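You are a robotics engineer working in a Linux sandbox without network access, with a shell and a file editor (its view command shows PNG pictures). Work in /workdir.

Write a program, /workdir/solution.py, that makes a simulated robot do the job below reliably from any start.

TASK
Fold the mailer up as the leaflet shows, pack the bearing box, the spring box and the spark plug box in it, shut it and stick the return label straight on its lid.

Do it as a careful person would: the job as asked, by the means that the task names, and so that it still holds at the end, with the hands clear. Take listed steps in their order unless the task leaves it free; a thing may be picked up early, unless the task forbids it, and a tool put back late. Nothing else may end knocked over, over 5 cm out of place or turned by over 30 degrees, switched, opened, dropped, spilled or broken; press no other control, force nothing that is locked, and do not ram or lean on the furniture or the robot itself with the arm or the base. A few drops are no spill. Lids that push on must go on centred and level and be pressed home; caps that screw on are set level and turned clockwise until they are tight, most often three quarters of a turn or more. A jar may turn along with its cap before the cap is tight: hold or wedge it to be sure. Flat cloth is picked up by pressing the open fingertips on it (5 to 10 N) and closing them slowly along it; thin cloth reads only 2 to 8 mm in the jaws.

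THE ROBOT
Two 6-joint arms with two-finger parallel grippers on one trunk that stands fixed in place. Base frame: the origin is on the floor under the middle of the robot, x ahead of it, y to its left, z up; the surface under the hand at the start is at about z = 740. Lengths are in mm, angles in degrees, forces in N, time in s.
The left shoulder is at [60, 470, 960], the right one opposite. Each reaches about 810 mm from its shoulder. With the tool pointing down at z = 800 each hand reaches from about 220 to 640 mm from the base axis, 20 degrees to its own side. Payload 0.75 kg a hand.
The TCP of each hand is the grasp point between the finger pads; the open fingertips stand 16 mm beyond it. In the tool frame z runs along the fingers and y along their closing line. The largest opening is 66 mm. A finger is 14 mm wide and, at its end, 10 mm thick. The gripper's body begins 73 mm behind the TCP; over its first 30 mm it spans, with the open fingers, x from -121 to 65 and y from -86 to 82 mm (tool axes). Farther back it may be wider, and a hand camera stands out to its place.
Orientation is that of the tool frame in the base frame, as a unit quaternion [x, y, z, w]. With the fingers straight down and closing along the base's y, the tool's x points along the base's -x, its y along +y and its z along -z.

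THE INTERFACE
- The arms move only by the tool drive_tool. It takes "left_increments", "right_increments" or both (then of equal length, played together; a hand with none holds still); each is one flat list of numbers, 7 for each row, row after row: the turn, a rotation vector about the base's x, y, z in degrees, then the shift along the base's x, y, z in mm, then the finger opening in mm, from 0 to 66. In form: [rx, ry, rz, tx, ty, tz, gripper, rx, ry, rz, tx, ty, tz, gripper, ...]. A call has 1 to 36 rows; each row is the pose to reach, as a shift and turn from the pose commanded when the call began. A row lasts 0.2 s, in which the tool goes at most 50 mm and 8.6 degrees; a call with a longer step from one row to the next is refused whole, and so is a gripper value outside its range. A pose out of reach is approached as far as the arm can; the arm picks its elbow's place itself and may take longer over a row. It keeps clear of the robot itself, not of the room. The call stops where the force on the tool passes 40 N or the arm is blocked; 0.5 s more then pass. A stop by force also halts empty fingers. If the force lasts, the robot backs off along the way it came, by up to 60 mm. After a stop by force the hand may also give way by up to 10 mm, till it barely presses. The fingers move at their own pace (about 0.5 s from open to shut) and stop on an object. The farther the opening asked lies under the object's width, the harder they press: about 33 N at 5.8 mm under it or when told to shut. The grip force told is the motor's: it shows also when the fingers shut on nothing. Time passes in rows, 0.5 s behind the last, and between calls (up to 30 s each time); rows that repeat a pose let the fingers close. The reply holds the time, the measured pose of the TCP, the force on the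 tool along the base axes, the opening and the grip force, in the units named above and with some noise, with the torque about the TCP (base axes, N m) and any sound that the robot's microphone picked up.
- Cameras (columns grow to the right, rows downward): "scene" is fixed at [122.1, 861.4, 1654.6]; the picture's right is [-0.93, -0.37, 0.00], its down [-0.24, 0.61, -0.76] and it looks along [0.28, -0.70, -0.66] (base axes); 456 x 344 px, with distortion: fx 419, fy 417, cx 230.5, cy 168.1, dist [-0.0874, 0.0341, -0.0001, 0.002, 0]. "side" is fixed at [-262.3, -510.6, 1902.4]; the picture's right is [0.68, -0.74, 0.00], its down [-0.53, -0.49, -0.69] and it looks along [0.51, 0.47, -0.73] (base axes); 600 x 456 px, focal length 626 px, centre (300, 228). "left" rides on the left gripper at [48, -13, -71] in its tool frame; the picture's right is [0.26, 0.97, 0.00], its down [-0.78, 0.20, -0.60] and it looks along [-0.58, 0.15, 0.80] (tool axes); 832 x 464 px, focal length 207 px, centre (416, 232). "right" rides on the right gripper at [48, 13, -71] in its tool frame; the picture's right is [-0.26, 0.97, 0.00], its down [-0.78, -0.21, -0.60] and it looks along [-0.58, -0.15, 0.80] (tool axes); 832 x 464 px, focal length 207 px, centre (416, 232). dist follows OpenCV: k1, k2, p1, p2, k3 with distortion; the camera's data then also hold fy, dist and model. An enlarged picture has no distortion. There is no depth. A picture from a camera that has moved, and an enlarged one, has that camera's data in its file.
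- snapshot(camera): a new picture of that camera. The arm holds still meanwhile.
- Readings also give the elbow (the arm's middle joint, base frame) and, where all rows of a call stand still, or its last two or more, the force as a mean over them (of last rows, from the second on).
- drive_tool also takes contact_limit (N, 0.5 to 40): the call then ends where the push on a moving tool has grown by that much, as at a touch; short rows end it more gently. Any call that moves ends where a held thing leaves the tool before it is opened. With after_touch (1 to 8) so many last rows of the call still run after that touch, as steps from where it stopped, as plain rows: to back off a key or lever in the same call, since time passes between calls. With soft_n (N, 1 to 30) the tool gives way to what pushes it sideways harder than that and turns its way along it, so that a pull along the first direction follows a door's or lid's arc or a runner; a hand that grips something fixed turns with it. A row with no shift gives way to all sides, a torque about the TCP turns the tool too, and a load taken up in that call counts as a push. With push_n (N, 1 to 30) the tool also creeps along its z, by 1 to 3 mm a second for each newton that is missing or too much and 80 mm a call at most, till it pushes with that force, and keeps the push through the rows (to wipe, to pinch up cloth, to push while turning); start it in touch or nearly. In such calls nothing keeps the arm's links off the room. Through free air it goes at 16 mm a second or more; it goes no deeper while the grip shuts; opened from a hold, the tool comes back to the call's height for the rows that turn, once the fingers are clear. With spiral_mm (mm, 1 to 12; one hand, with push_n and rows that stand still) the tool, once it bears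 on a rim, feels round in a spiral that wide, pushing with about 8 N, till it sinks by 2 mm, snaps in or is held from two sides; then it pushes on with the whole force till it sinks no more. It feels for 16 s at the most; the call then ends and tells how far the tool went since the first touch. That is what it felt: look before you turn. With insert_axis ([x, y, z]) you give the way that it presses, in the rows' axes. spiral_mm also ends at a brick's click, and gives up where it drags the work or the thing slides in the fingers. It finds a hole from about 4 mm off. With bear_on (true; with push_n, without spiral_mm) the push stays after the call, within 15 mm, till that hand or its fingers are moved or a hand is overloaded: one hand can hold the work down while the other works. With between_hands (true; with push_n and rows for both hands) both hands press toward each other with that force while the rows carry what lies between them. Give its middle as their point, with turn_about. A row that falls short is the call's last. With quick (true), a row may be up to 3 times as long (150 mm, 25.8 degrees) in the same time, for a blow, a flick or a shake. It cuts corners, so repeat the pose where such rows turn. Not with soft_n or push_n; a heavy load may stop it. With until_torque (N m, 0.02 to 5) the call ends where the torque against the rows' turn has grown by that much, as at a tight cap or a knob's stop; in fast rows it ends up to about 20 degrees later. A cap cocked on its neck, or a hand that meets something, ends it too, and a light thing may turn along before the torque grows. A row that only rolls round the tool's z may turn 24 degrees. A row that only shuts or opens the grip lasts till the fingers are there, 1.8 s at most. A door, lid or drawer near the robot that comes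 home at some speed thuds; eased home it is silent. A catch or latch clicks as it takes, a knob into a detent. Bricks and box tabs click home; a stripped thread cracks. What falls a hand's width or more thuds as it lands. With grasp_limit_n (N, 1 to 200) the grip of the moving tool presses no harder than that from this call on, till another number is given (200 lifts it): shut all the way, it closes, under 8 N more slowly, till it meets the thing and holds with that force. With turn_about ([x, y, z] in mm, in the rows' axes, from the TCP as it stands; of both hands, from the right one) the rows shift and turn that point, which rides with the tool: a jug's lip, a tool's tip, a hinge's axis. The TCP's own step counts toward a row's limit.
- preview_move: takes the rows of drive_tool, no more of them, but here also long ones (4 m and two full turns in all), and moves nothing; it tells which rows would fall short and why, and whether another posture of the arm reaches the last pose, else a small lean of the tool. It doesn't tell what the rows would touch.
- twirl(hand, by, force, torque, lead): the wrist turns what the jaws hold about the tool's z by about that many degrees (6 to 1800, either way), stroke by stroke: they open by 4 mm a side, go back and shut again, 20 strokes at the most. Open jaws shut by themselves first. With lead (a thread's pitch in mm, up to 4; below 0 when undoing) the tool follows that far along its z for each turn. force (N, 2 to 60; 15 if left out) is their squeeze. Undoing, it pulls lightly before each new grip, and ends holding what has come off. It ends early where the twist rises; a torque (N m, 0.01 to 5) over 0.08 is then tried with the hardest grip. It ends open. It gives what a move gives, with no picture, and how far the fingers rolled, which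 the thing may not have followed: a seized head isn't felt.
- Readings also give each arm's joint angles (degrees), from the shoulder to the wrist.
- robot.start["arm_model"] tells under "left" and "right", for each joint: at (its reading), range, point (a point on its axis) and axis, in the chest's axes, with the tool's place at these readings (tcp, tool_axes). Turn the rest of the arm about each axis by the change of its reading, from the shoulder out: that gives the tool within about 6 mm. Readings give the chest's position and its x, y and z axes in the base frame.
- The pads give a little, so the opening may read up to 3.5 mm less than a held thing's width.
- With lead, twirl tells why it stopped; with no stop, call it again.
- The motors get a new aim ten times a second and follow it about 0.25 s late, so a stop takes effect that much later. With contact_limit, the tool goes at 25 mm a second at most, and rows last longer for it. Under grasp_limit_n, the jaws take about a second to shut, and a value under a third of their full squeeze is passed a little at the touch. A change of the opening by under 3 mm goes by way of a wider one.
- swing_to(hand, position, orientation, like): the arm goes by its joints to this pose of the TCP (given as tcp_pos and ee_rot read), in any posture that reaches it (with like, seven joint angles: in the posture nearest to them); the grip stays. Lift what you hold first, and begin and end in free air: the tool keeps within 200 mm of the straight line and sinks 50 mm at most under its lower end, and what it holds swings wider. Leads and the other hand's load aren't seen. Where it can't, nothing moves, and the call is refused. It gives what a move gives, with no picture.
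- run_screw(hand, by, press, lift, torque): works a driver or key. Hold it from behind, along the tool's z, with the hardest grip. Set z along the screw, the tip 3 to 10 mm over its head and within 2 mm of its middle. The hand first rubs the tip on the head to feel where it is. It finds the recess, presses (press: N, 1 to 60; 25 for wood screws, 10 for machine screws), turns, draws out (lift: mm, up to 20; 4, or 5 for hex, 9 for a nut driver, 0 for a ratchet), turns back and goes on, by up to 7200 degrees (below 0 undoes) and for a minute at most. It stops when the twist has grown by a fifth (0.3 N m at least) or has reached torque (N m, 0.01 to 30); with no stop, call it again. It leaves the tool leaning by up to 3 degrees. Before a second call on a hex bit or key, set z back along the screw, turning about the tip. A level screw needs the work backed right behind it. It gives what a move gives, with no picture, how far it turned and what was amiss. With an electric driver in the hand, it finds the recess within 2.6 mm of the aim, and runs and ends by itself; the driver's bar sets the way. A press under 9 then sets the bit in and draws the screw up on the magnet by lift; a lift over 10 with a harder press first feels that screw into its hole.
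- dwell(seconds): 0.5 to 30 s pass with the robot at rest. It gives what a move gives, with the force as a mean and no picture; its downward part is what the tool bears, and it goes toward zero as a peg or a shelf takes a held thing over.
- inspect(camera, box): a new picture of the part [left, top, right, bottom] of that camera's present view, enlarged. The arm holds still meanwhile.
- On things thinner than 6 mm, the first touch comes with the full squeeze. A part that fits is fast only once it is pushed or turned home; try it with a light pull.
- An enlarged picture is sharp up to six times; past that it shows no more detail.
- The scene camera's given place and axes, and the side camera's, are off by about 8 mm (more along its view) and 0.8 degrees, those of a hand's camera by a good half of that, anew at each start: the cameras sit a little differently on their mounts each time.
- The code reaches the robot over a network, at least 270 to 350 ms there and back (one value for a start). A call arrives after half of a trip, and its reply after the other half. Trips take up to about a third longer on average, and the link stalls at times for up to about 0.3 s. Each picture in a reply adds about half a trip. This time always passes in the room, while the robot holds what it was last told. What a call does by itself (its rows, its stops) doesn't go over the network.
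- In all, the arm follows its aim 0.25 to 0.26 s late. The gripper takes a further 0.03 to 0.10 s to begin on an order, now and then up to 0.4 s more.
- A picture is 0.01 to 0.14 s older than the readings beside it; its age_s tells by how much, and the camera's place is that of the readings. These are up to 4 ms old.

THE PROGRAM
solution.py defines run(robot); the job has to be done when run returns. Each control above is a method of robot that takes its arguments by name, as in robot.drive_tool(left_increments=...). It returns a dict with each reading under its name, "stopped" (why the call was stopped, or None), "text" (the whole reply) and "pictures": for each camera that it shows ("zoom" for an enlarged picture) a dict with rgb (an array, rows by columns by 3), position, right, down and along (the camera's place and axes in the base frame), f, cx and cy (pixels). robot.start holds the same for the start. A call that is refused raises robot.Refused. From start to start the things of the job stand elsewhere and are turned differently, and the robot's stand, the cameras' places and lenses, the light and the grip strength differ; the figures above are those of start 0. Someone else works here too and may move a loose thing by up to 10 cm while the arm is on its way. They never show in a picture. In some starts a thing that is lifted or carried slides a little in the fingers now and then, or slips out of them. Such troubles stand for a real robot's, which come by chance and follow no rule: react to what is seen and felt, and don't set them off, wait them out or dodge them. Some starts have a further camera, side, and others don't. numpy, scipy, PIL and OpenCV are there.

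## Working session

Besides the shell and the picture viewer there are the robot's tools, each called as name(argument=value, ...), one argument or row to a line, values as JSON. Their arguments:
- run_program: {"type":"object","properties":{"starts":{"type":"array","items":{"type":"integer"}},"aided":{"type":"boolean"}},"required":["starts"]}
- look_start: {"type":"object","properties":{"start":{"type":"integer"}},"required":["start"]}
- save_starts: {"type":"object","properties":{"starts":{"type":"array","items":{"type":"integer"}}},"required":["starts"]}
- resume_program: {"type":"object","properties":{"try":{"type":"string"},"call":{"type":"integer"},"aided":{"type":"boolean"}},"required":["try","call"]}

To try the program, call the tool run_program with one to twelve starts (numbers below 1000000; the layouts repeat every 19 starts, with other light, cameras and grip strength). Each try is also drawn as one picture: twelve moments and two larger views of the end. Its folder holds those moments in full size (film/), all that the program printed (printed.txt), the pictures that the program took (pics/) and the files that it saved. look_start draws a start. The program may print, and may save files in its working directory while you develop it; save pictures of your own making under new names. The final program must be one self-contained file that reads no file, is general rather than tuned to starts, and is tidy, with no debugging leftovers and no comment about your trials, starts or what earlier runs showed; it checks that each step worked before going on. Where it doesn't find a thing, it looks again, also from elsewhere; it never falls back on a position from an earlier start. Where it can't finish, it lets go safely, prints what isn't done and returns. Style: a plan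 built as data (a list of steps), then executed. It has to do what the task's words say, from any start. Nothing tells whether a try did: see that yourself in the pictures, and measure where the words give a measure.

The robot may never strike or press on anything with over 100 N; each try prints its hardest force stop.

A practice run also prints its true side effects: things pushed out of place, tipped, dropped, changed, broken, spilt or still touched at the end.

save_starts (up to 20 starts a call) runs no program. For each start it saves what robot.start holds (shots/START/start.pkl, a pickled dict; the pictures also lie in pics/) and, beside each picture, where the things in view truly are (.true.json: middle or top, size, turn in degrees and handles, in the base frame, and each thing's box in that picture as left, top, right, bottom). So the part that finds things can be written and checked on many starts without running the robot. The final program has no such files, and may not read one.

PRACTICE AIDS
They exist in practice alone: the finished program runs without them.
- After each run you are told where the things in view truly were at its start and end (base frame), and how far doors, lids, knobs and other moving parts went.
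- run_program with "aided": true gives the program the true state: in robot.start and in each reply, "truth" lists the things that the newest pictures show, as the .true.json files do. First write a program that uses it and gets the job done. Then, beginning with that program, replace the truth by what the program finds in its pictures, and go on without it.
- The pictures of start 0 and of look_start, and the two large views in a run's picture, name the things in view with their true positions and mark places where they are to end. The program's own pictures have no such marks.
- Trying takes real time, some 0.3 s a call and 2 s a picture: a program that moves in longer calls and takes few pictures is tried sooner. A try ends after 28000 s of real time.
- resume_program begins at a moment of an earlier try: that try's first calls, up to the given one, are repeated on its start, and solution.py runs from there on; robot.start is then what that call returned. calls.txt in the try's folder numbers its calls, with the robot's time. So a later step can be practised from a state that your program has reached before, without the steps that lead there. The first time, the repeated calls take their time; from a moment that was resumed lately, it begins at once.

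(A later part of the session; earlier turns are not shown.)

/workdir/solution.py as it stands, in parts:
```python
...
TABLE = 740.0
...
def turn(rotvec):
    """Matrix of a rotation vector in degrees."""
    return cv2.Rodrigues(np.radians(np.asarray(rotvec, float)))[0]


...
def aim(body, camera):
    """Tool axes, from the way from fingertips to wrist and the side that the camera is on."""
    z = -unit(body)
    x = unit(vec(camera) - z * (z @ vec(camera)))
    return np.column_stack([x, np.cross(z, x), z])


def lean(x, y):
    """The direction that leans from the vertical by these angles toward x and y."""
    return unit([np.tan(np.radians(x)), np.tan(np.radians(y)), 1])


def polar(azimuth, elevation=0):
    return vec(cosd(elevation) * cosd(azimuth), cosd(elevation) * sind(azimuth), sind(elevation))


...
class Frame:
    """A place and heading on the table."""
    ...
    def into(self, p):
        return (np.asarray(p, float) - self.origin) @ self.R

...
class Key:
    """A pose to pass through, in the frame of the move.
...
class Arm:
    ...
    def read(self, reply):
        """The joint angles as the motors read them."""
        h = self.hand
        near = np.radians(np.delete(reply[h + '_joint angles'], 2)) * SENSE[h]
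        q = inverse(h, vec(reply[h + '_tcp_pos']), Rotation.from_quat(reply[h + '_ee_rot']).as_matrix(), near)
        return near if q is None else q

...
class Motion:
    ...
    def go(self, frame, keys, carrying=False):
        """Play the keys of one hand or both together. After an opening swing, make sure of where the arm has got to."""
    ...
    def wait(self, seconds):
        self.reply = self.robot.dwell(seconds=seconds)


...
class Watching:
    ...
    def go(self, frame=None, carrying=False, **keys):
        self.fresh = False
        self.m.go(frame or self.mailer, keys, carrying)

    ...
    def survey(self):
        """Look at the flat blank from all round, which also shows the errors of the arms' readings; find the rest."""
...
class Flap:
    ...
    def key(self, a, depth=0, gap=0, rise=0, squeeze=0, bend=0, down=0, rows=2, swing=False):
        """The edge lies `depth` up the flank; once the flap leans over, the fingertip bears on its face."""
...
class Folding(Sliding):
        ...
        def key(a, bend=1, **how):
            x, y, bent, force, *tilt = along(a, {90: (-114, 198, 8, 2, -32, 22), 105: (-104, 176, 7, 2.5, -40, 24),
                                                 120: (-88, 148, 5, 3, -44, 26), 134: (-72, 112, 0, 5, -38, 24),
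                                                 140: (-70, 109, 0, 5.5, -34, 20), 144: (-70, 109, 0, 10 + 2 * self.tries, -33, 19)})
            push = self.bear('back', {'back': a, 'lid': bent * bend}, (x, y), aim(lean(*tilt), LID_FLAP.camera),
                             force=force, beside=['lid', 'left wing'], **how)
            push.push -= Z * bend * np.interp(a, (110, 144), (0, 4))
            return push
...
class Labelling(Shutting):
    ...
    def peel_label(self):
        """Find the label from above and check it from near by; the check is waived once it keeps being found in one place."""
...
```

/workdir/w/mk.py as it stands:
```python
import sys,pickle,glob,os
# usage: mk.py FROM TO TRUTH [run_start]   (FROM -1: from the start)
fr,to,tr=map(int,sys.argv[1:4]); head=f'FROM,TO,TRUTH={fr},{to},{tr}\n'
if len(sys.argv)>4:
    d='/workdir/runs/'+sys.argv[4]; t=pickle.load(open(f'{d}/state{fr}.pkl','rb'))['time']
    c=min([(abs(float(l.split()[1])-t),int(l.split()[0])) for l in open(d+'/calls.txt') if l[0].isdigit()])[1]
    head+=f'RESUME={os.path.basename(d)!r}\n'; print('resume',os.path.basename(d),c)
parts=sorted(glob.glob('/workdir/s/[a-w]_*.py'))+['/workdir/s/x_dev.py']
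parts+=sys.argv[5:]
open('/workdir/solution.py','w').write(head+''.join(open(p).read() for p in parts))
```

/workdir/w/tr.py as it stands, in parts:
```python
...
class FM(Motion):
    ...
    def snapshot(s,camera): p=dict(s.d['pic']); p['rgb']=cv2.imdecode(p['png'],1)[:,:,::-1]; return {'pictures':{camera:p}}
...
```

run_program(
  starts=[30,125,144,49],
  aided=true,
)

```text
start 30: the program ran to its end; ended at 190 s after 89 calls; force stops 0; side effects: return label is still touched; picture: runs/079_start30/film.png
truly, at the start (base frame, mm): mailer middle [246.0, -76.0, 741.0], turned -119.0 degrees; bearing box middle [331.0, 279.0, 749.0], turned 108.0 degrees; mailer inside top [249.0, -78.0, 743.0], turned -119.0 degrees; spring box middle [352.0, 372.0, 749.0], turned -70.0 degrees; spark plug box middle [444.0, 228.0, 751.0], turned 161.0 degrees; return label middle [454.0, -435.0, 815.0], turned -50.0 degrees; mailer left inner wall middle [346.0, 102.0, 741.0], turned to 0.0 degrees (shut 90.0, open 0.0); mailer back wall middle [323.0, -119.0, 741.0], turned to -0.0 degrees (shut 90.0, open 0.0); mailer lid middle [398.0, -161.0, 741.0], turned to -0.0 degrees (shut 90.0, open 0.0); mailer left wall top middle [329.0, 73.0, 741.0], turned to 0.0 degrees (shut 90.0, open 0.0); mailer left back ear middle [383.0, -9.0, 741.0], turned to 0.0 degrees (shut 90.0, open 0.0); mailer left lid wing middle [455.0, -61.0, 741.0], turned to 0.0 degrees (shut 90.0, open 0.0); mailer right back ear middle [260.0, -227.0, 741.0], turned to 0.0 degrees (shut 90.0, open 0.0); mailer left outer wall middle [312.0, 42.0, 741.0], turned to -0.0 degrees (shut 90.0, open 0.0); mailer right lid wing middle [342.0, -262.0, 741.0], turned to 0.0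 degrees (shut 90.0, open 0.0); mailer tuck flap middle [470.0, -201.0, 741.0], turned to -0.0 degrees (shut 90.0, open 0.0)
truly, at the end (base frame, mm): mailer middle [246.0, -76.0, 741.0], turned -119.0 degrees; bearing box middle [331.0, 279.0, 749.0], turned 108.0 degrees; mailer inside top [249.0, -78.0, 743.0], turned -119.0 degrees; spring box middle [352.0, 372.0, 749.0], turned -70.0 degrees; spark plug box middle [444.0, 228.0, 751.0], turned 161.0 degrees; return label middle [437.0, 46.0, 746.0], turned -90.0 degrees; mailer left back ear middle [383.0, -9.0, 741.0], turned to 0.0 degrees (shut 90.0, open 0.0); mailer left lid wing middle [455.0, -61.0, 741.0], turned to 0.0 degrees (shut 90.0, open 0.0); mailer left outer wall middle [312.0, 42.0, 741.0], turned to -0.0 degrees (shut 90.0, open 0.0); mailer left wall top middle [329.0, 73.0, 741.0], turned to 0.0 degrees (shut 90.0, open 0.0); mailer left inner wall middle [346.0, 102.0, 741.0], turned to 0.0 degrees (shut 90.0, open 0.0); mailer back wall middle [323.0, -119.0, 741.0], turned to -0.0 degrees (shut 90.0, open 0.0); mailer lid middle [398.0, -161.0, 741.0], turned to -0.0 degrees (shut 90.0, open 0.0); mailer left front ear middle [231.0, 76.0, 741.0], turned to -0.0 degrees (shut 90.0, open 0.0); mailer tuck flap middle [470.0, -201.0, 741.0], turned to -0.0 degrees (shut 90.0, open 0.0); mailer leaflet middle [688.0, 77.0, 873.0], turned -86.0 degrees
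truly, parts that move: mailer left inner wall turns from 90 (shut) to 0 (open) degrees: 0 at the start, 0 to 0 on the way, 0 at the end; mailer back wall turns from 90 (shut) to 0 (open) degrees: -0 at the start, -0 to -0 on the way, -0 at the end; mailer lid turns from 90 (shut) to 0 (open) degrees: -0 at the start, -0 to -0 on the way, -0 at the end; mailer left wall top turns from 90 (shut) to 0 (open) degrees: 0 at the start, 0 to 0 on the way, 0 at the end; mailer left back ear turns from 90 (shut) to 0 (open) degrees: 0 at the start, 0 to 0 on the way, 0 at the end; mailer left lid wing turns from 90 (shut) to 0 (open) degrees: 0 at the start, 0 to 0 on the way, 0 at the end; mailer right back ear turns from 90 (shut) to 0 (open) degrees: 0 at the start, 0 to 0 on the way, 0 at the end; mailer left outer wall turns from 90 (shut) to 0 (open) degrees: -0 at the start, -0 to -0 on the way, -0 at the end
grip (65, -1)
low F[ 4. -3.  4.] label [-3.  0. 20.] -87.0 23
open F[-4.  4. -5.] label [-2. -1. 19.] -84.0 31
10 F[-6.  5. -5.] 
18 F[-5.  4. -4.] 
26 F[-5.  5. -5.] label [-1. -1. 17.] -84.0 30
up F[-4.  4. -6.] label [-1. -1. 17.] -84.0 30
stuck
wide F[ 4. -3.  2.] label [-3. -3. 16.] -84.0 38
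steep F[ 22. -18.   7.] label [-2. -3. 10.] -90.0 25
10 F[-10.   7.  -4.] 
18 F[-8.  7. -3.] 
26 F[-8.  6. -3.] label [-2. -3.  8.] -90.0 19
up F[-3.  2. -4.] label [-2. -3.  8.] -90.0 18
stuck
roll F[ 1. -2.  2.] label [-1. -3.  7.] -90.0 15
10 F[-6.  4. -6.] 
18 F[-5.  4. -5.] 
26 F[-6.  4. -4.] label [-1. -3.  6.] -90.0 13
up F[-4.  3. -5.] label [-1. -3.  6.] -90.0 12
free

start 125: the program ran to its end; ended at 192 s after 89 calls; force stops 0; side effects: return label is still touched; picture: runs/079_start125/film.png
truly, at the start (base frame, mm): mailer middle [246.0, -76.0, 741.0], turned -119.0 degrees; bearing box middle [331.0, 279.0, 749.0], turned 108.0 degrees; mailer inside top [249.0, -78.0, 743.0], turned -119.0 degrees; spring box middle [352.0, 372.0, 749.0], turned -70.0 degrees; spark plug box middle [444.0, 228.0, 751.0], turned 161.0 degrees; return label middle [454.0, -435.0, 815.0], turned -50.0 degrees; mailer back wall middle [323.0, -119.0, 741.0], turned to -0.0 degrees (shut 90.0, open 0.0); mailer lid middle [398.0, -161.0, 741.0], turned to -0.0 degrees (shut 90.0, open 0.0); mailer left inner wall middle [346.0, 102.0, 741.0], turned to 0.0 degrees (shut 90.0, open 0.0); mailer left back ear middle [383.0, -9.0, 741.0], turned to 0.0 degrees (shut 90.0, open 0.0); mailer left lid wing middle [455.0, -61.0, 741.0], turned to 0.0 degrees (shut 90.0, open 0.0); mailer left wall top middle [329.0, 73.0, 741.0], turned to 0.0 degrees (shut 90.0, open 0.0); mailer right back ear middle [260.0, -227.0, 741.0], turned to 0.0 degrees (shut 90.0, open 0.0); mailer right lid wing middle [342.0, -262.0, 741.0], turned to 0.0 degrees (shut 90.0, open 0.0); mailer left outer wall middle [312.0, 42.0, 741.0], turned to -0.0 degrees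 (shut 90.0, open 0.0); mailer tuck flap middle [470.0, -201.0, 741.0], turned to -0.0 degrees (shut 90.0, open 0.0)
truly, at the end (base frame, mm): mailer middle [246.0, -76.0, 741.0], turned -119.0 degrees; bearing box middle [331.0, 279.0, 749.0], turned 108.0 degrees; mailer inside top [249.0, -78.0, 743.0], turned -119.0 degrees; spring box middle [352.0, 372.0, 749.0], turned -70.0 degrees; spark plug box middle [444.0, 228.0, 751.0], turned 161.0 degrees; return label middle [435.0, 48.0, 751.0], turned -90.0 degrees; mailer left back ear middle [383.0, -9.0, 741.0], turned to 0.0 degrees (shut 90.0, open 0.0); mailer left lid wing middle [455.0, -61.0, 741.0], turned to 0.0 degrees (shut 90.0, open 0.0); mailer left outer wall middle [312.0, 42.0, 741.0], turned to -0.0 degrees (shut 90.0, open 0.0); mailer left wall top middle [329.0, 73.0, 741.0], turned to 0.0 degrees (shut 90.0, open 0.0); mailer left inner wall middle [346.0, 102.0, 741.0], turned to 0.0 degrees (shut 90.0, open 0.0); mailer back wall middle [323.0, -119.0, 741.0], turned to -0.0 degrees (shut 90.0, open 0.0); mailer lid middle [398.0, -161.0, 741.0], turned to -0.0 degrees (shut 90.0, open 0.0); mailer left front ear middle [231.0, 76.0, 741.0], turned to -0.0 degrees (shut 90.0, open 0.0); mailer tuck flap middle [470.0, -201.0, 741.0], turned to -0.0 degrees (shut 90.0, open 0.0); mailer leaflet middle [688.0, 77.0, 873.0], turned -86.0 degrees
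truly, parts that move: mailer back wall turns from 90 (shut) to 0 (open) degrees: -0 at the start, -0 to -0 on the way, -0 at the end; mailer lid turns from 90 (shut) to 0 (open) degrees: -0 at the start, -0 to -0 on the way, -0 at the end; mailer left inner wall turns from 90 (shut) to 0 (open) degrees: 0 at the start, 0 to 0 on the way, 0 at the end; mailer left back ear turns from 90 (shut) to 0 (open) degrees: 0 at the start, 0 to 0 on the way, 0 at the end; mailer left lid wing turns from 90 (shut) to 0 (open) degrees: 0 at the start, 0 to 0 on the way, 0 at the end; mailer left wall top turns from 90 (shut) to 0 (open) degrees: 0 at the start, 0 to 0 on the way, 0 at the end; mailer right back ear turns from 90 (shut) to 0 (open) degrees: 0 at the start, 0 to 0 on the way, 0 at the end; mailer right lid wing turns from 90 (shut) to 0 (open) degrees: 0 at the start, 0 to 0 on the way, 0 at the end
grip (65, -1)
low F[ 3. -2.  4.] label [-3. -3. 21.] -87.0 24
open F[-4.  4. -4.] label [-1. -3. 19.] -83.0 33
10 F[-5.  4. -4.] 
18 F[-6.  4. -5.] 
26 F[-6.  3. -5.] label [-1. -4. 17.] -83.0 33
up F[-4.  4. -6.] label [-1. -4. 18.] -83.0 33
stuck
wide F[ 3. -2.  4.] label [-2. -4. 16.] -83.0 37
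steep F[ 23. -18.   8.] label [-4. -5. 12.] -90.0 28
10 F[-10.   6.  -2.] 
18 F[-9.  7. -3.] 
26 F[-8.  5. -3.] label [-3. -5. 10.] -90.0 23
up F[-6.  4. -3.] label [-3. -5. 11.] -90.0 22
stuck
roll F[-0. -1.  2.] label [-3. -5. 12.] -90.0 25
10 F[-6.  4. -5.] 
18 F[-5.  4. -4.] 
26 F[-5.  4. -5.] label [-3. -5. 11.] -90.0 23
up F[-4.  3. -5.] label [-3. -5. 11.] -90.0 22
stuck

start 144: the program ran to its end; ended at 188 s after 89 calls; force stops 0; side effects: return label is still touched; picture: runs/079_start144/film.png
truly, at the start (base frame, mm): mailer middle [246.0, -76.0, 741.0], turned -119.0 degrees; bearing box middle [331.0, 279.0, 749.0], turned 108.0 degrees; mailer inside top [249.0, -78.0, 743.0], turned -119.0 degrees; spring box middle [352.0, 372.0, 749.0], turned -70.0 degrees; spark plug box middle [444.0, 228.0, 751.0], turned 161.0 degrees; return label middle [454.0, -435.0, 815.0], turned -50.0 degrees; mailer back wall middle [323.0, -119.0, 741.0], turned to -0.0 degrees (shut 90.0, open 0.0); mailer lid middle [398.0, -161.0, 741.0], turned to -0.0 degrees (shut 90.0, open 0.0); mailer left inner wall middle [346.0, 102.0, 741.0], turned to 0.0 degrees (shut 90.0, open 0.0); mailer right back ear middle [260.0, -227.0, 741.0], turned to 0.0 degrees (shut 90.0, open 0.0); mailer left wall top middle [329.0, 73.0, 741.0], turned to 0.0 degrees (shut 90.0, open 0.0); mailer left back ear middle [383.0, -9.0, 741.0], turned to 0.0 degrees (shut 90.0, open 0.0); mailer right lid wing middle [342.0, -262.0, 741.0], turned to 0.0 degrees (shut 90.0, open 0.0); mailer left lid wing middle [455.0, -61.0, 741.0], turned to 0.0 degrees (shut 90.0, open 0.0); mailer left outer wall middle [312.0, 42.0, 741.0], turned to -0.0 degrees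 (shut 90.0, open 0.0); mailer left front ear middle [231.0, 76.0, 741.0], turned to -0.0 degrees (shut 90.0, open 0.0)
truly, at the end (base frame, mm): mailer middle [246.0, -76.0, 741.0], turned -119.0 degrees; bearing box middle [331.0, 279.0, 749.0], turned 108.0 degrees; mailer inside top [249.0, -78.0, 743.0], turned -119.0 degrees; spring box middle [352.0, 372.0, 749.0], turned -70.0 degrees; spark plug box middle [444.0, 228.0, 751.0], turned 161.0 degrees; return label middle [435.0, 47.0, 748.0], turned -87.0 degrees; mailer left back ear middle [383.0, -9.0, 741.0], turned to -0.0 degrees (shut 90.0, open 0.0); mailer left lid wing middle [455.0, -61.0, 741.0], turned to 0.0 degrees (shut 90.0, open 0.0); mailer left outer wall middle [312.0, 42.0, 741.0], turned to -0.0 degrees (shut 90.0, open 0.0); mailer left wall top middle [329.0, 73.0, 741.0], turned to 0.0 degrees (shut 90.0, open 0.0); mailer left inner wall middle [346.0, 102.0, 741.0], turned to 0.0 degrees (shut 90.0, open 0.0); mailer back wall middle [323.0, -119.0, 741.0], turned to -0.0 degrees (shut 90.0, open 0.0); mailer lid middle [398.0, -161.0, 741.0], turned to -0.0 degrees (shut 90.0, open 0.0); mailer left front ear middle [231.0, 76.0, 741.0], turned to -0.0 degrees (shut 90.0, open 0.0); mailer tuck flap middle [470.0, -201.0, 741.0], turned to -0.0 degrees (shut 90.0, open 0.0); mailer leaflet middle [688.0, 77.0, 873.0], turned -86.0 degrees
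truly, parts that move: mailer back wall turns from 90 (shut) to 0 (open) degrees: -0 at the start, -0 to -0 on the way, -0 at the end; mailer lid turns from 90 (shut) to 0 (open) degrees: -0 at the start, -0 to -0 on the way, -0 at the end; mailer left inner wall turns from 90 (shut) to 0 (open) degrees: 0 at the start, 0 to 0 on the way, 0 at the end; mailer right back ear turns from 90 (shut) to 0 (open) degrees: 0 at the start, 0 to 0 on the way, 0 at the end; mailer left wall top turns from 90 (shut) to 0 (open) degrees: 0 at the start, 0 to 0 on the way, 0 at the end; mailer left back ear turns from 90 (shut) to 0 (open) degrees: 0 at the start, 0 to 0 on the way, -0 at the end; mailer right lid wing turns from 90 (shut) to 0 (open) degrees: 0 at the start, 0 to 0 on the way, 0 at the end; mailer left lid wing turns from 90 (shut) to 0 (open) degrees: 0 at the start, 0 to 0 on the way, 0 at the end
grip (65, -1)
low F[ 4. -4.  3.] label [-6. -4. 20.] -87.0 23
open F[-4.  4. -0.] label [ 0.  0. 19.] -87.0 34
10 F[-5.  4. -4.] 
18 F[-5.  4. -5.] 
26 F[-5.  5. -5.] label [ 1. -4. 10.] -87.0 22
up F[-4.  3. -6.] label [ 1. -4.  9.] -87.0 21
stuck
wide F[ 3. -2.  3.] label [-0. -5.  6.] -87.0 18
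steep F[ 23. -18.   7.] label [-1. -5.  8.] -87.0 16
10 F[-10.   6.  -3.] 
18 F[-7.  6. -3.] 
26 F[-8.  7. -3.] label [-2. -5.  8.] -87.0 18
up F[-2.  1. -3.] label [-2. -5.  9.] -87.0 18
stuck
roll F[ 1. -0.  2.] label [-2. -5.  9.] -87.0 18
10 F[-6.  4. -4.] 
18 F[-5.  5. -5.] 
26 F[-6.  4. -4.] label [-2. -5.  8.] -87.0 17
up F[-4.  3. -4.] label [-2. -5.  8.] -87.0 17
stuck

start 49: the program ran to its end; ended at 184 s after 89 calls; force stops 0; side effects: return label is still touched; picture: runs/079_start49/film.png
truly, at the start (base frame, mm): mailer middle [246.0, -76.0, 741.0], turned -119.0 degrees; bearing box middle [331.0, 279.0, 749.0], turned 108.0 degrees; mailer inside top [249.0, -78.0, 743.0], turned -119.0 degrees; spring box middle [352.0, 372.0, 749.0], turned -70.0 degrees; spark plug box middle [444.0, 228.0, 751.0], turned 161.0 degrees; return label middle [454.0, -435.0, 815.0], turned -50.0 degrees; mailer left inner wall middle [346.0, 102.0, 741.0], turned to 0.0 degrees (shut 90.0, open 0.0); mailer left wall top middle [329.0, 73.0, 741.0], turned to 0.0 degrees (shut 90.0, open 0.0); mailer left outer wall middle [312.0, 42.0, 741.0], turned to -0.0 degrees (shut 90.0, open 0.0); mailer left front ear middle [231.0, 76.0, 741.0], turned to -0.0 degrees (shut 90.0, open 0.0); mailer back wall middle [323.0, -119.0, 741.0], turned to -0.0 degrees (shut 90.0, open 0.0); mailer lid middle [398.0, -161.0, 741.0], turned to -0.0 degrees (shut 90.0, open 0.0); mailer right back ear middle [260.0, -227.0, 741.0], turned to 0.0 degrees (shut 90.0, open 0.0); mailer right lid wing middle [342.0, -262.0, 741.0], turned to 0.0 degrees (shut 90.0, open 0.0); mailer left back ear middle [383.0, -9.0, 741.0], turned to 0.0 degrees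 (shut 90.0, open 0.0); mailer left lid wing middle [455.0, -61.0, 741.0], turned to 0.0 degrees (shut 90.0, open 0.0)
truly, at the end (base frame, mm): mailer middle [246.0, -76.0, 741.0], turned -119.0 degrees; bearing box middle [331.0, 279.0, 749.0], turned 108.0 degrees; mailer inside top [249.0, -78.0, 743.0], turned -119.0 degrees; spring box middle [352.0, 372.0, 749.0], turned -70.0 degrees; spark plug box middle [444.0, 228.0, 751.0], turned 161.0 degrees; return label middle [438.0, 45.0, 745.0], turned -90.0 degrees; mailer left back ear middle [383.0, -9.0, 742.0], turned to 0.0 degrees (shut 90.0, open 0.0); mailer left lid wing middle [455.0, -61.0, 741.0], turned to -0.0 degrees (shut 90.0, open 0.0); mailer left outer wall middle [312.0, 42.0, 741.0], turned to 0.0 degrees (shut 90.0, open 0.0); mailer left wall top middle [329.0, 72.0, 741.0], turned to 0.0 degrees (shut 90.0, open 0.0); mailer left inner wall middle [346.0, 102.0, 741.0], turned to 0.0 degrees (shut 90.0, open 0.0); mailer back wall middle [323.0, -119.0, 741.0], turned to 0.0 degrees (shut 90.0, open 0.0); mailer lid middle [398.0, -161.0, 741.0], turned to -0.0 degrees (shut 90.0, open 0.0); mailer left front ear middle [231.0, 76.0, 742.0], turned to -0.0 degrees (shut 90.0, open 0.0); mailer tuck flap middle [470.0, -202.0, 741.0], turned to -0.0 degrees (shut 90.0, open 0.0); mailer leaflet middle [688.0, 77.0, 873.0], turned -86.0 degrees
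truly, parts that move: mailer left inner wall turns from 90 (shut) to 0 (open) degrees: 0 at the start, 0 to 0 on the way, 0 at the end; mailer left wall top turns from 90 (shut) to 0 (open) degrees: 0 at the start, 0 to 0 on the way, 0 at the end; mailer left outer wall turns from 90 (shut) to 0 (open) degrees: -0 at the start, -0 to -0 on the way, 0 at the end; mailer left front ear turns from 90 (shut) to 0 (open) degrees: -0 at the start, -0 to -0 on the way, -0 at the end; mailer back wall turns from 90 (shut) to 0 (open) degrees: -0 at the start, -0 to -0 on the way, 0 at the end; mailer lid turns from 90 (shut) to 0 (open) degrees: -0 at the start, -0 to -0 on the way, -0 at the end; mailer right back ear turns from 90 (shut) to 0 (open) degrees: 0 at the start, 0 to 0 on the way, 0 at the end; mailer right lid wing turns from 90 (shut) to 0 (open) degrees: 0 at the start, 0 to 0 on the way, 0 at the end
grip (65, -1)
low F[ 4. -2.  4.] label [-3.  0. 20.] -88.0 23
open F[-4.  4. -6.] label [-1. -1. 19.] -85.0 31
10 F[-6.  4. -5.] 
18 F[-5.  3. -4.] 
26 F[-5.  4. -5.] label [-1. -1. 16.] -85.0 29
up F[-5.  4. -6.] label [-1. -1. 16.] -85.0 28
stuck
wide F[ 3. -3.  3.] label [-3. -2. 17.] -85.0 40
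steep F[ 22. -18.   6.] label [-1. -2. 10.] -90.0 24
10 F[-10.   6.  -4.] 
18 F[-9.  6. -3.] 
26 F[-8.  7. -4.] label [-1. -2.  8.] -90.0 18
up F[-3.  1. -4.] label [-1. -2.  7.] -90.0 17
stuck
roll F[ 0. -0.  3.] label [-0. -2.  6.] -90.0 14
10 F[-6.  4. -4.] 
18 F[-5.  5. -5.] 
26 F[-4.  3. -5.] label [-0. -2.  5.] -90.0 12
up F[-4.  3. -5.] label [-0. -2.  5.] -90.0 11
free
```

```bash
cd /workdir
cat > w/glue.py <<'E'

def experiment(j,plan):
    try: experiment2(j,plan)
    except Failed as e: print('FAILED',e)
def experiment2(j,plan):
    global JAW_SLOPE
    K=int(re.findall(r'\d+',os.getcwd())[-1]); mode={11:'air',30:'relay',125:'relay',49:'air3',68:'long'}[K]
    j.i=0; j.survey(); j.i=35
    spot=Frame(440,45,-90,TABLE); true=j.mailer; j.mailer=Frame(370,20,-91); j.peel_label(); j.mailer=true; key=j.label_key
    print(mode)
    def pr(tag,snap=False):
        s=''; L=None
        if snap:
            r=j.m.robot.snapshot(camera='right'); T={t['name']:t for t in r['truth']}; L=T.get('return label',{})
            s=f"label {spot.into(L['centre']).round() if L else ''} {L.get('yaw')} {L.get('tilt')}"
        F=spot.R.T@j.m.reply['right_force']
        if snap: print(tag,f"F{F.round()}",s)
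        return F,L
    j.m.wait(20)
    for _ in range({'air':1,'air3':3}.get(mode,0)):
        j.go(right=[Key(grip=8,rows=3),Key(rows=3)]); j.go(right=[Key(grip=0,rows=3),Key(rows=3)]); j.m.wait(15)
    if mode=='long': [j.m.wait(30) for _ in range(4)]
    JAW_SLOPE=33.0; z=20
    j.go(spot,False,right=[key((0,0,120),swing=True),key((0,0,z+15)),key((0,0,z),rows=4)],left=[Key((-60, 10, 110), aim(lean(-30, 0), -X), 0, swing=True)]); pr('low',1)
    pin=lambda: j.go(spot, left=[Key((-5, 22, 30)), Key((-5, 22, 2), rows=4), Key(push=-Z * 15, rows=4),Key(push=-Z * 15, rows=3)])
    pin()
    j.go(spot, right=[key((0,0,z+4),10,rows=3),Key(rows=2)]); pr('open',1)
    if mode=='relay':
        j.go(spot, right=[key((0,0,z+4),10,4,rows=3)]); j.go(spot,left=[Key(rows=3),Key((-5,22,40))]); j.m.wait(15)
        j.go(spot,right=[key((0,0,70),rows=10)]); pr('lifted',1); j.m.wait(25)
        j.go(spot,right=[key((0,0,z),rows=8)]); pin(); j.go(spot, right=[key((0,0,z+4),10,rows=3),Key(rows=2)]); pr('open',1)
    k=key((0,0,z+4),10); way=polar(j.label_grip[0]-90)
    def pull(R=None,p=k.p):
        Fs=[]
        for s in (3,6,9,12,16,20,25,30):
            j.go(spot,right=[Key(p+way*s,R,rows=2)]); F,L=pr(s); Fs.append(int(F@way))
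            if F@way<-24: break
        print(Fs); pr('pulled',1); return Fs[-1]<-13
    if not pull(): return
    j.go(spot,right=[Key(k.p,k.R,rows=6)]); j.go(spot,right=[Key(grip=24,rows=4)]); pr('wide',1)
    j.m.robot.inspect(camera='right',box=[316,200,556,400])
    j.go(spot,right=[Key(grip=10,rows=4)])
    if not pull(): return
    JAW_SLOPE=72.0; R=key().R; p=k.p*(1,1,0)+Z*16
    j.go(spot,right=[Key(p,R,rows=12)]); pr('steep',1)
    if not pull(R,p): return
    j.go(spot,right=[Key(k.p,k.R,rows=10)]); j.go(spot,right=[Key(k.p,k.R@turn(Z*50),rows=8)]); pr('roll',1)
    pull()
E
python3 w/mk.py -1 99 0; cat w/glue.py >> solution.py; python3 -c "import ast;ast.parse(open('solution.py').read())"
```

```text
(no output)
```

run_program(
  starts=[11,30,49,68,125],
  aided=true,
)

```text
start 11: the program ran to its end; ended at 181 s after 72 calls; force stops 0; side effects: return label is still touched; picture: runs/080_start11/film.png
truly, at the start (base frame, mm): mailer middle [246.0, -76.0, 741.0], turned -119.0 degrees; bearing box middle [331.0, 279.0, 749.0], turned 108.0 degrees; mailer inside top [249.0, -78.0, 743.0], turned -119.0 degrees; spring box middle [352.0, 372.0, 749.0], turned -70.0 degrees; spark plug box middle [444.0, 228.0, 751.0], turned 161.0 degrees; return label middle [454.0, -435.0, 815.0], turned -50.0 degrees; mailer back wall middle [323.0, -119.0, 741.0], turned to -0.0 degrees (shut 90.0, open 0.0); mailer lid middle [398.0, -161.0, 741.0], turned to -0.0 degrees (shut 90.0, open 0.0); mailer left back ear middle [383.0, -9.0, 741.0], turned to 0.0 degrees (shut 90.0, open 0.0); mailer left lid wing middle [455.0, -61.0, 741.0], turned to 0.0 degrees (shut 90.0, open 0.0); mailer right back ear middle [260.0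, -227.0, 741.0], turned to 0.0 degrees (shut 90.0, open 0.0); mailer left outer wall middle [312.0, 42.0, 741.0], turned to -0.0 degrees (shut 90.0, open 0.0); mailer right lid wing middle [342.0, -262.0, 741.0], turned to 0.0 degrees (shut 90.0, open 0.0); mailer tuck flap middle [470.0, -201.0, 741.0], turned to -0.0 degrees (shut 90.0, open 0.0); mailer left inner wall middle [346.0, 102.0, 741.0], turned to 0.0 degrees (shut 90.0, open 0.0); mailer left wall top middle [329.0, 73.0, 741.0], turned to 0.0 degrees (shut 90.0, open 0.0)
truly, at the end (base frame, mm): mailer middle [247.0, -74.0, 742.0], turned -119.0 degrees; bearing box middle [331.0, 279.0, 749.0], turned 108.0 degrees; mailer inside top [250.0, -76.0, 743.0], turned -119.0 degrees; spring box middle [352.0, 372.0, 749.0], turned -70.0 degrees; spark plug box middle [444.0, 228.0, 751.0], turned 161.0 degrees; return label middle [437.0, 51.0, 748.0], turned -87.0 degrees; mailer left back ear middle [383.0, -8.0, 742.0], turned to 0.0 degrees (shut 90.0, open 0.0); mailer left lid wing middle [455.0, -59.0, 742.0], turned to 0.0 degrees (shut 90.0, open 0.0); mailer left outer wall middle [312.0, 44.0, 742.0], turned to 0.0 degrees (shut 90.0, open 0.0); mailer left wall top middle [329.0, 74.0, 742.0], turned to -0.0 degrees (shut 90.0, open 0.0); mailer left inner wall middle [346.0, 104.0, 742.0], turned to -0.0 degrees (shut 90.0, open 0.0); mailer back wall middle [324.0, -117.0, 741.0], turned to -0.0 degrees (shut 90.0, open 0.0); mailer lid middle [399.0, -159.0, 742.0], turned to 0.0 degrees (shut 90.0, open 0.0); mailer left front ear middle [232.0, 77.0, 742.0], turned to 0.0 degrees (shut 90.0, open 0.0); mailer tuck flap middle [471.0, -200.0, 742.0], turned to -0.0 degrees (shut 90.0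, open 0.0); mailer leaflet middle [688.0, 77.0, 873.0], turned -86.0 degrees
truly, parts that move: mailer back wall turns from 90 (shut) to 0 (open) degrees: -0 at the start, -0 to -0 on the way, -0 at the end; mailer lid turns from 90 (shut) to 0 (open) degrees: -0 at the start, -0 to -0 on the way, 0 at the end; mailer left back ear turns from 90 (shut) to 0 (open) degrees: 0 at the start, 0 to 0 on the way, 0 at the end; mailer left lid wing turns from 90 (shut) to 0 (open) degrees: 0 at the start, 0 to 0 on the way, 0 at the end; mailer right back ear turns from 90 (shut) to 0 (open) degrees: 0 at the start, 0 to 0 on the way, 0 at the end; mailer left outer wall turns from 90 (shut) to 0 (open) degrees: -0 at the start, -0 to -0 on the way, 0 at the end; mailer right lid wing turns from 90 (shut) to 0 (open) degrees: 0 at the start, 0 to 0 on the way, 0 at the end; mailer tuck flap turns from 90 (shut) to 0 (open) degrees: -0 at the start, -0 to -0 on the way, -0 at the end
air
low F[ 6. -3.  6.] label [-8. -2. 17.] -84.0 17
open F[-4.  3. -6.] label [-7. -2. 15.] -87.0 20
[-7, -6, -6, -7, -7, -6, -5, -5]
pulled F[-5.  4. -5.] label [-6. -3.  8.] -87.0 18

start 30: the program ran to its end; ended at 216 s after 79 calls; force stops 0; side effects: return label is still touched; picture: runs/080_start30/film.png
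truly, at the start (base frame, mm): mailer middle [246.0, -76.0, 741.0], turned -119.0 degrees; bearing box middle [331.0, 279.0, 749.0], turned 108.0 degrees; mailer inside top [249.0, -78.0, 743.0], turned -119.0 degrees; spring box middle [352.0, 372.0, 749.0], turned -70.0 degrees; spark plug box middle [444.0, 228.0, 751.0], turned 161.0 degrees; return label middle [454.0, -435.0, 815.0], turned -50.0 degrees; mailer left inner wall middle [346.0, 102.0, 741.0], turned to 0.0 degrees (shut 90.0, open 0.0); mailer back wall middle [323.0, -119.0, 741.0], turned to -0.0 degrees (shut 90.0, open 0.0); mailer lid middle [398.0, -161.0, 741.0], turned to -0.0 degrees (shut 90.0, open 0.0); mailer left wall top middle [329.0, 73.0, 741.0], turned to 0.0 degrees (shut 90.0, open 0.0); mailer left back ear middle [383.0, -9.0, 741.0], turned to 0.0 degrees (shut 90.0, open 0.0); mailer left lid wing middle [455.0, -61.0, 741.0], turned to 0.0 degrees (shut 90.0, open 0.0); mailer right back ear middle [260.0, -227.0, 741.0], turned to 0.0 degrees (shut 90.0, open 0.0); mailer left outer wall middle [312.0, 42.0, 741.0], turned to -0.0 degrees (shut 90.0, open 0.0); mailer right lid wing middle [342.0, -262.0, 741.0], turned to 0.0 degrees (shut 90.0, open 0.0); mailer tuck flap middle [470.0, -201.0, 741.0], turned to -0.0 degrees (shut 90.0, open 0.0)
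truly, at the end (base frame, mm): mailer middle [247.0, -75.0, 742.0], turned -119.0 degrees; bearing box middle [331.0, 279.0, 749.0], turned 108.0 degrees; mailer inside top [250.0, -77.0, 743.0], turned -119.0 degrees; spring box middle [352.0, 372.0, 749.0], turned -70.0 degrees; spark plug box middle [444.0, 228.0, 751.0], turned 161.0 degrees; return label middle [443.0, 65.0, 744.0], turned -90.0 degrees; mailer left back ear middle [383.0, -8.0, 742.0], turned to 0.0 degrees (shut 90.0, open 0.0); mailer left lid wing middle [456.0, -59.0, 742.0], turned to 0.0 degrees (shut 90.0, open 0.0); mailer left outer wall middle [313.0, 43.0, 742.0], turned to 0.0 degrees (shut 90.0, open 0.0); mailer left wall top middle [330.0, 74.0, 742.0], turned to -0.0 degrees (shut 90.0, open 0.0); mailer left inner wall middle [346.0, 103.0, 742.0], turned to -0.0 degrees (shut 90.0, open 0.0); mailer back wall middle [324.0, -118.0, 742.0], turned to -0.0 degrees (shut 90.0, open 0.0); mailer lid middle [399.0, -160.0, 742.0], turned to 0.0 degrees (shut 90.0, open 0.0); mailer left front ear middle [232.0, 77.0, 742.0], turned to 0.0 degrees (shut 90.0, open 0.0); mailer tuck flap middle [471.0, -200.0, 742.0], turned to -0.0 degrees (shut 90.0, open 0.0); mailer leaflet middle [688.0, 77.0, 873.0], turned -86.0 degrees
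truly, parts that move: mailer left inner wall turns from 90 (shut) to 0 (open) degrees: 0 at the start, 0 to 0 on the way, -0 at the end; mailer back wall turns from 90 (shut) to 0 (open) degrees: -0 at the start, -0 to -0 on the way, -0 at the end; mailer lid turns from 90 (shut) to 0 (open) degrees: -0 at the start, -0 to -0 on the way, 0 at the end; mailer left wall top turns from 90 (shut) to 0 (open) degrees: 0 at the start, 0 to 0 on the way, -0 at the end; mailer left back ear turns from 90 (shut) to 0 (open) degrees: 0 at the start, 0 to 0 on the way, 0 at the end; mailer left lid wing turns from 90 (shut) to 0 (open) degrees: 0 at the start, 0 to 0 on the way, 0 at the end; mailer right back ear turns from 90 (shut) to 0 (open) degrees: 0 at the start, 0 to 0 on the way, 0 at the end; mailer left outer wall turns from 90 (shut) to 0 (open) degrees: -0 at the start, -0 to -0 on the way, 0 at the end
relay
low F[ 4. -3.  5.] label [-6. -3. 17.] -87.0 18
open F[-5.  5. -5.] label [-4. -2. 16.] -90.0 24
lifted F[-5.  3. -5.] label [-13.  -1.  38.] -81.0 45
open F[-5.  4. -6.] label [-20.   4.  10.] -91.0 13
[-6, -7, -6, -5, -6, -5, -6, -6]
pulled F[-5.  4. -5.] label [-20.   3.   4.] -91.0 9

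start 49: the program ran to its end; ended at 216 s after 78 calls; force stops 0; side effects: return label is still touched; picture: runs/080_start49/film.png
truly, at the start (base frame, mm): mailer middle [246.0, -76.0, 741.0], turned -119.0 degrees; bearing box middle [331.0, 279.0, 749.0], turned 108.0 degrees; mailer inside top [249.0, -78.0, 743.0], turned -119.0 degrees; spring box middle [352.0, 372.0, 749.0], turned -70.0 degrees; spark plug box middle [444.0, 228.0, 751.0], turned 161.0 degrees; return label middle [454.0, -435.0, 815.0], turned -50.0 degrees; mailer left inner wall middle [346.0, 102.0, 741.0], turned to 0.0 degrees (shut 90.0, open 0.0); mailer left wall top middle [329.0, 73.0, 741.0], turned to 0.0 degrees (shut 90.0, open 0.0); mailer left outer wall middle [312.0, 42.0, 741.0], turned to -0.0 degrees (shut 90.0, open 0.0); mailer left front ear middle [231.0, 76.0, 741.0], turned to -0.0 degrees (shut 90.0, open 0.0); mailer back wall middle [323.0, -119.0, 741.0], turned to -0.0 degrees (shut 90.0, open 0.0); mailer lid middle [398.0, -161.0, 741.0], turned to -0.0 degrees (shut 90.0, open 0.0); mailer right back ear middle [260.0, -227.0, 741.0], turned to 0.0 degrees (shut 90.0, open 0.0); mailer right lid wing middle [342.0, -262.0, 741.0], turned to 0.0 degrees (shut 90.0, open 0.0); mailer left back ear middle [383.0, -9.0, 741.0], turned to 0.0 degrees (shut 90.0, open 0.0); mailer left lid wing middle [455.0, -61.0, 741.0], turned to 0.0 degrees (shut 90.0, open 0.0)
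truly, at the end (base frame, mm): mailer middle [247.0, -74.0, 742.0], turned -119.0 degrees; bearing box middle [331.0, 279.0, 749.0], turned 108.0 degrees; mailer inside top [250.0, -76.0, 743.0], turned -119.0 degrees; spring box middle [352.0, 372.0, 749.0], turned -70.0 degrees; spark plug box middle [444.0, 228.0, 751.0], turned 161.0 degrees; return label middle [425.0, 64.0, 742.0], turned -63.0 degrees; mailer left back ear middle [383.0, -7.0, 742.0], turned to 0.0 degrees (shut 90.0, open 0.0); mailer left lid wing middle [456.0, -59.0, 742.0], turned to 0.0 degrees (shut 90.0, open 0.0); mailer left outer wall middle [313.0, 44.0, 742.0], turned to 0.0 degrees (shut 90.0, open 0.0); mailer left wall top middle [330.0, 74.0, 742.0], turned to -0.0 degrees (shut 90.0, open 0.0); mailer left inner wall middle [346.0, 104.0, 742.0], turned to -0.0 degrees (shut 90.0, open 0.0); mailer back wall middle [324.0, -117.0, 741.0], turned to -0.0 degrees (shut 90.0, open 0.0); mailer lid middle [399.0, -159.0, 742.0], turned to 0.0 degrees (shut 90.0, open 0.0); mailer left front ear middle [232.0, 77.0, 742.0], turned to 0.0 degrees (shut 90.0, open 0.0); mailer tuck flap middle [471.0, -200.0, 742.0], turned to -0.0 degrees (shut 90.0, open 0.0); mailer leaflet middle [688.0, 77.0, 873.0], turned -86.0 degrees
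truly, parts that move: mailer left inner wall turns from 90 (shut) to 0 (open) degrees: 0 at the start, 0 to 0 on the way, -0 at the end; mailer left wall top turns from 90 (shut) to 0 (open) degrees: 0 at the start, 0 to 0 on the way, -0 at the end; mailer left outer wall turns from 90 (shut) to 0 (open) degrees: -0 at the start, -0 to -0 on the way, 0 at the end; mailer left front ear turns from 90 (shut) to 0 (open) degrees: -0 at the start, -0 to -0 on the way, 0 at the end; mailer back wall turns from 90 (shut) to 0 (open) degrees: -0 at the start, -0 to -0 on the way, -0 at the end; mailer lid turns from 90 (shut) to 0 (open) degrees: -0 at the start, -0 to -0 on the way, 0 at the end; mailer right back ear turns from 90 (shut) to 0 (open) degrees: 0 at the start, 0 to 0 on the way, 0 at the end; mailer right lid wing turns from 90 (shut) to 0 (open) degrees: 0 at the start, 0 to 0 on the way, 0 at the end
air3
low F[ 5. -5.  6.] label [-21. -13.  16.] -61.0 15
open F[-4.  3. -6.] label [-21. -13.  14.] -63.0 18
[-6, -6, -6, -7, -5, -5, -6, -5]
pulled F[-4.  4. -6.] label [-19. -15.   2.] -63.0 4

start 68: the program ran to its end; ended at 284 s after 73 calls; force stops 0; side effects: return label is still touched; picture: runs/080_start68/film.png
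truly, at the start (base frame, mm): mailer middle [246.0, -76.0, 741.0], turned -119.0 degrees; bearing box middle [331.0, 279.0, 749.0], turned 108.0 degrees; mailer inside top [249.0, -78.0, 743.0], turned -119.0 degrees; spring box middle [352.0, 372.0, 749.0], turned -70.0 degrees; spark plug box middle [444.0, 228.0, 751.0], turned 161.0 degrees; return label middle [454.0, -435.0, 815.0], turned -50.0 degrees; mailer left inner wall middle [346.0, 102.0, 741.0], turned to 0.0 degrees (shut 90.0, open 0.0); mailer left wall top middle [329.0, 73.0, 741.0], turned to 0.0 degrees (shut 90.0, open 0.0); mailer left outer wall middle [312.0, 42.0, 741.0], turned to -0.0 degrees (shut 90.0, open 0.0); mailer left front ear middle [231.0, 76.0, 741.0], turned to -0.0 degrees (shut 90.0, open 0.0); mailer back wall middle [323.0, -119.0, 741.0], turned to -0.0 degrees (shut 90.0, open 0.0); mailer lid middle [398.0, -161.0, 741.0], turned to -0.0 degrees (shut 90.0, open 0.0); mailer left back ear middle [383.0, -9.0, 741.0], turned to 0.0 degrees (shut 90.0, open 0.0); mailer left lid wing middle [455.0, -61.0, 741.0], turned to 0.0 degrees (shut 90.0, open 0.0); mailer right back ear middle [260.0, -227.0, 741.0], turned to 0.0 degrees (shut 90.0, open 0.0); mailer right lid wing middle [342.0, -262.0, 741.0], turned to 0.0 degrees (shut 90.0, open 0.0)
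truly, at the end (base frame, mm): mailer middle [246.0, -75.0, 742.0], turned -119.0 degrees; bearing box middle [331.0, 279.0, 749.0], turned 108.0 degrees; mailer inside top [250.0, -77.0, 743.0], turned -119.0 degrees; spring box middle [352.0, 372.0, 749.0], turned -70.0 degrees; spark plug box middle [444.0, 228.0, 751.0], turned 161.0 degrees; return label middle [438.0, 44.0, 750.0], turned -87.0 degrees; mailer left back ear middle [383.0, -8.0, 742.0], turned to 0.0 degrees (shut 90.0, open 0.0); mailer left lid wing middle [455.0, -59.0, 742.0], turned to 0.0 degrees (shut 90.0, open 0.0); mailer left outer wall middle [312.0, 43.0, 742.0], turned to 0.0 degrees (shut 90.0, open 0.0); mailer left wall top middle [329.0, 74.0, 742.0], turned to -0.0 degrees (shut 90.0, open 0.0); mailer left inner wall middle [346.0, 104.0, 742.0], turned to -0.0 degrees (shut 90.0, open 0.0); mailer back wall middle [323.0, -118.0, 742.0], turned to -0.0 degrees (shut 90.0, open 0.0); mailer lid middle [399.0, -160.0, 742.0], turned to 0.0 degrees (shut 90.0, open 0.0); mailer left front ear middle [232.0, 77.0, 742.0], turned to 0.0 degrees (shut 90.0, open 0.0); mailer tuck flap middle [471.0, -200.0, 742.0], turned to -0.0 degrees (shut 90.0, open 0.0); mailer leaflet middle [688.0, 77.0, 873.0], turned -86.0 degrees
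truly, parts that move: mailer left inner wall turns from 90 (shut) to 0 (open) degrees: 0 at the start, 0 to 0 on the way, -0 at the end; mailer left wall top turns from 90 (shut) to 0 (open) degrees: 0 at the start, 0 to 0 on the way, -0 at the end; mailer left outer wall turns from 90 (shut) to 0 (open) degrees: -0 at the start, -0 to -0 on the way, 0 at the end; mailer left front ear turns from 90 (shut) to 0 (open) degrees: -0 at the start, -0 to -0 on the way, 0 at the end; mailer back wall turns from 90 (shut) to 0 (open) degrees: -0 at the start, -0 to -0 on the way, -0 at the end; mailer lid turns from 90 (shut) to 0 (open) degrees: -0 at the start, -0 to -0 on the way, 0 at the end; mailer left back ear turns from 90 (shut) to 0 (open) degrees: 0 at the start, 0 to 0 on the way, 0 at the end; mailer left lid wing turns from 90 (shut) to 0 (open) degrees: 0 at the start, 0 to 0 on the way, 0 at the end
long
low F[ 6. -4.  7.] label [-3. -3. 18.] -87.0 19
open F[-4.  4. -4.] label [-0. -1. 16.] -86.0 26
[-6, -6, -6, -6, -6, -6, -6, -6]
pulled F[-5.  5. -5.] label [ 1. -2. 10.] -87.0 22

start 125: the program ran to its end; ended at 218 s after 79 calls; force stops 0; side effects: return label is still touched; picture: runs/080_start125/film.png
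truly, at the start (base frame, mm): mailer middle [246.0, -76.0, 741.0], turned -119.0 degrees; bearing box middle [331.0, 279.0, 749.0], turned 108.0 degrees; mailer inside top [249.0, -78.0, 743.0], turned -119.0 degrees; spring box middle [352.0, 372.0, 749.0], turned -70.0 degrees; spark plug box middle [444.0, 228.0, 751.0], turned 161.0 degrees; return label middle [454.0, -435.0, 815.0], turned -50.0 degrees; mailer back wall middle [323.0, -119.0, 741.0], turned to -0.0 degrees (shut 90.0, open 0.0); mailer lid middle [398.0, -161.0, 741.0], turned to -0.0 degrees (shut 90.0, open 0.0); mailer left inner wall middle [346.0, 102.0, 741.0], turned to 0.0 degrees (shut 90.0, open 0.0); mailer left back ear middle [383.0, -9.0, 741.0], turned to 0.0 degrees (shut 90.0, open 0.0); mailer left lid wing middle [455.0, -61.0, 741.0], turned to 0.0 degrees (shut 90.0, open 0.0); mailer left wall top middle [329.0, 73.0, 741.0], turned to 0.0 degrees (shut 90.0, open 0.0); mailer right back ear middle [260.0, -227.0, 741.0], turned to 0.0 degrees (shut 90.0, open 0.0); mailer right lid wing middle [342.0, -262.0, 741.0], turned to 0.0 degrees (shut 90.0, open 0.0); mailer left outer wall middle [312.0, 42.0, 741.0], turned to -0.0 degrees (shut 90.0, open 0.0); mailer tuck flap middle [470.0, -201.0, 741.0], turned to -0.0 degrees (shut 90.0, open 0.0)
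truly, at the end (base frame, mm): mailer middle [247.0, -73.0, 742.0], turned -119.0 degrees; bearing box middle [331.0, 279.0, 749.0], turned 108.0 degrees; mailer inside top [251.0, -75.0, 743.0], turned -119.0 degrees; spring box middle [352.0, 372.0, 749.0], turned -70.0 degrees; spark plug box middle [444.0, 228.0, 751.0], turned 161.0 degrees; return label middle [445.0, 57.0, 743.0], turned -86.0 degrees; mailer left back ear middle [384.0, -7.0, 742.0], turned to 0.0 degrees (shut 90.0, open 0.0); mailer left lid wing middle [456.0, -58.0, 742.0], turned to 0.0 degrees (shut 90.0, open 0.0); mailer left outer wall middle [313.0, 44.0, 742.0], turned to 0.0 degrees (shut 90.0, open 0.0); mailer left wall top middle [330.0, 75.0, 742.0], turned to -0.0 degrees (shut 90.0, open 0.0); mailer left inner wall middle [347.0, 105.0, 742.0], turned to -0.0 degrees (shut 90.0, open 0.0); mailer back wall middle [324.0, -116.0, 741.0], turned to -0.0 degrees (shut 90.0, open 0.0); mailer lid middle [400.0, -159.0, 742.0], turned to 0.0 degrees (shut 90.0, open 0.0); mailer left front ear middle [233.0, 78.0, 742.0], turned to 0.0 degrees (shut 90.0, open 0.0); mailer tuck flap middle [472.0, -199.0, 742.0], turned to -0.0 degrees (shut 90.0, open 0.0); mailer leaflet middle [688.0, 77.0, 873.0], turned -86.0 degrees
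truly, parts that move: mailer back wall turns from 90 (shut) to 0 (open) degrees: -0 at the start, -0 to -0 on the way, -0 at the end; mailer lid turns from 90 (shut) to 0 (open) degrees: -0 at the start, -0 to -0 on the way, 0 at the end; mailer left inner wall turns from 90 (shut) to 0 (open) degrees: 0 at the start, 0 to 0 on the way, -0 at the end; mailer left back ear turns from 90 (shut) to 0 (open) degrees: 0 at the start, 0 to 0 on the way, 0 at the end; mailer left lid wing turns from 90 (shut) to 0 (open) degrees: 0 at the start, 0 to 0 on the way, 0 at the end; mailer left wall top turns from 90 (shut) to 0 (open) degrees: 0 at the start, 0 to 0 on the way, -0 at the end; mailer right back ear turns from 90 (shut) to 0 (open) degrees: 0 at the start, 0 to 0 on the way, 0 at the end; mailer right lid wing turns from 90 (shut) to 0 (open) degrees: 0 at the start, 0 to 0 on the way, 0 at the end
relay
low F[ 4. -4.  6.] label [-3. -3. 18.] -88.0 18
open F[-4.  5. -6.] label [-0. -2. 16.] -87.0 24
lifted F[-4.  4. -5.] label [-5.  3. 42.] -75.0 43
open F[-4.  4. -6.] label [-13.   6.  12.] -86.0 8
[-6, -5, -6, -6, -6, -6, -6, -5]
pulled F[-5.  3. -4.] label [-12.   5.   3.] -86.0 7
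```

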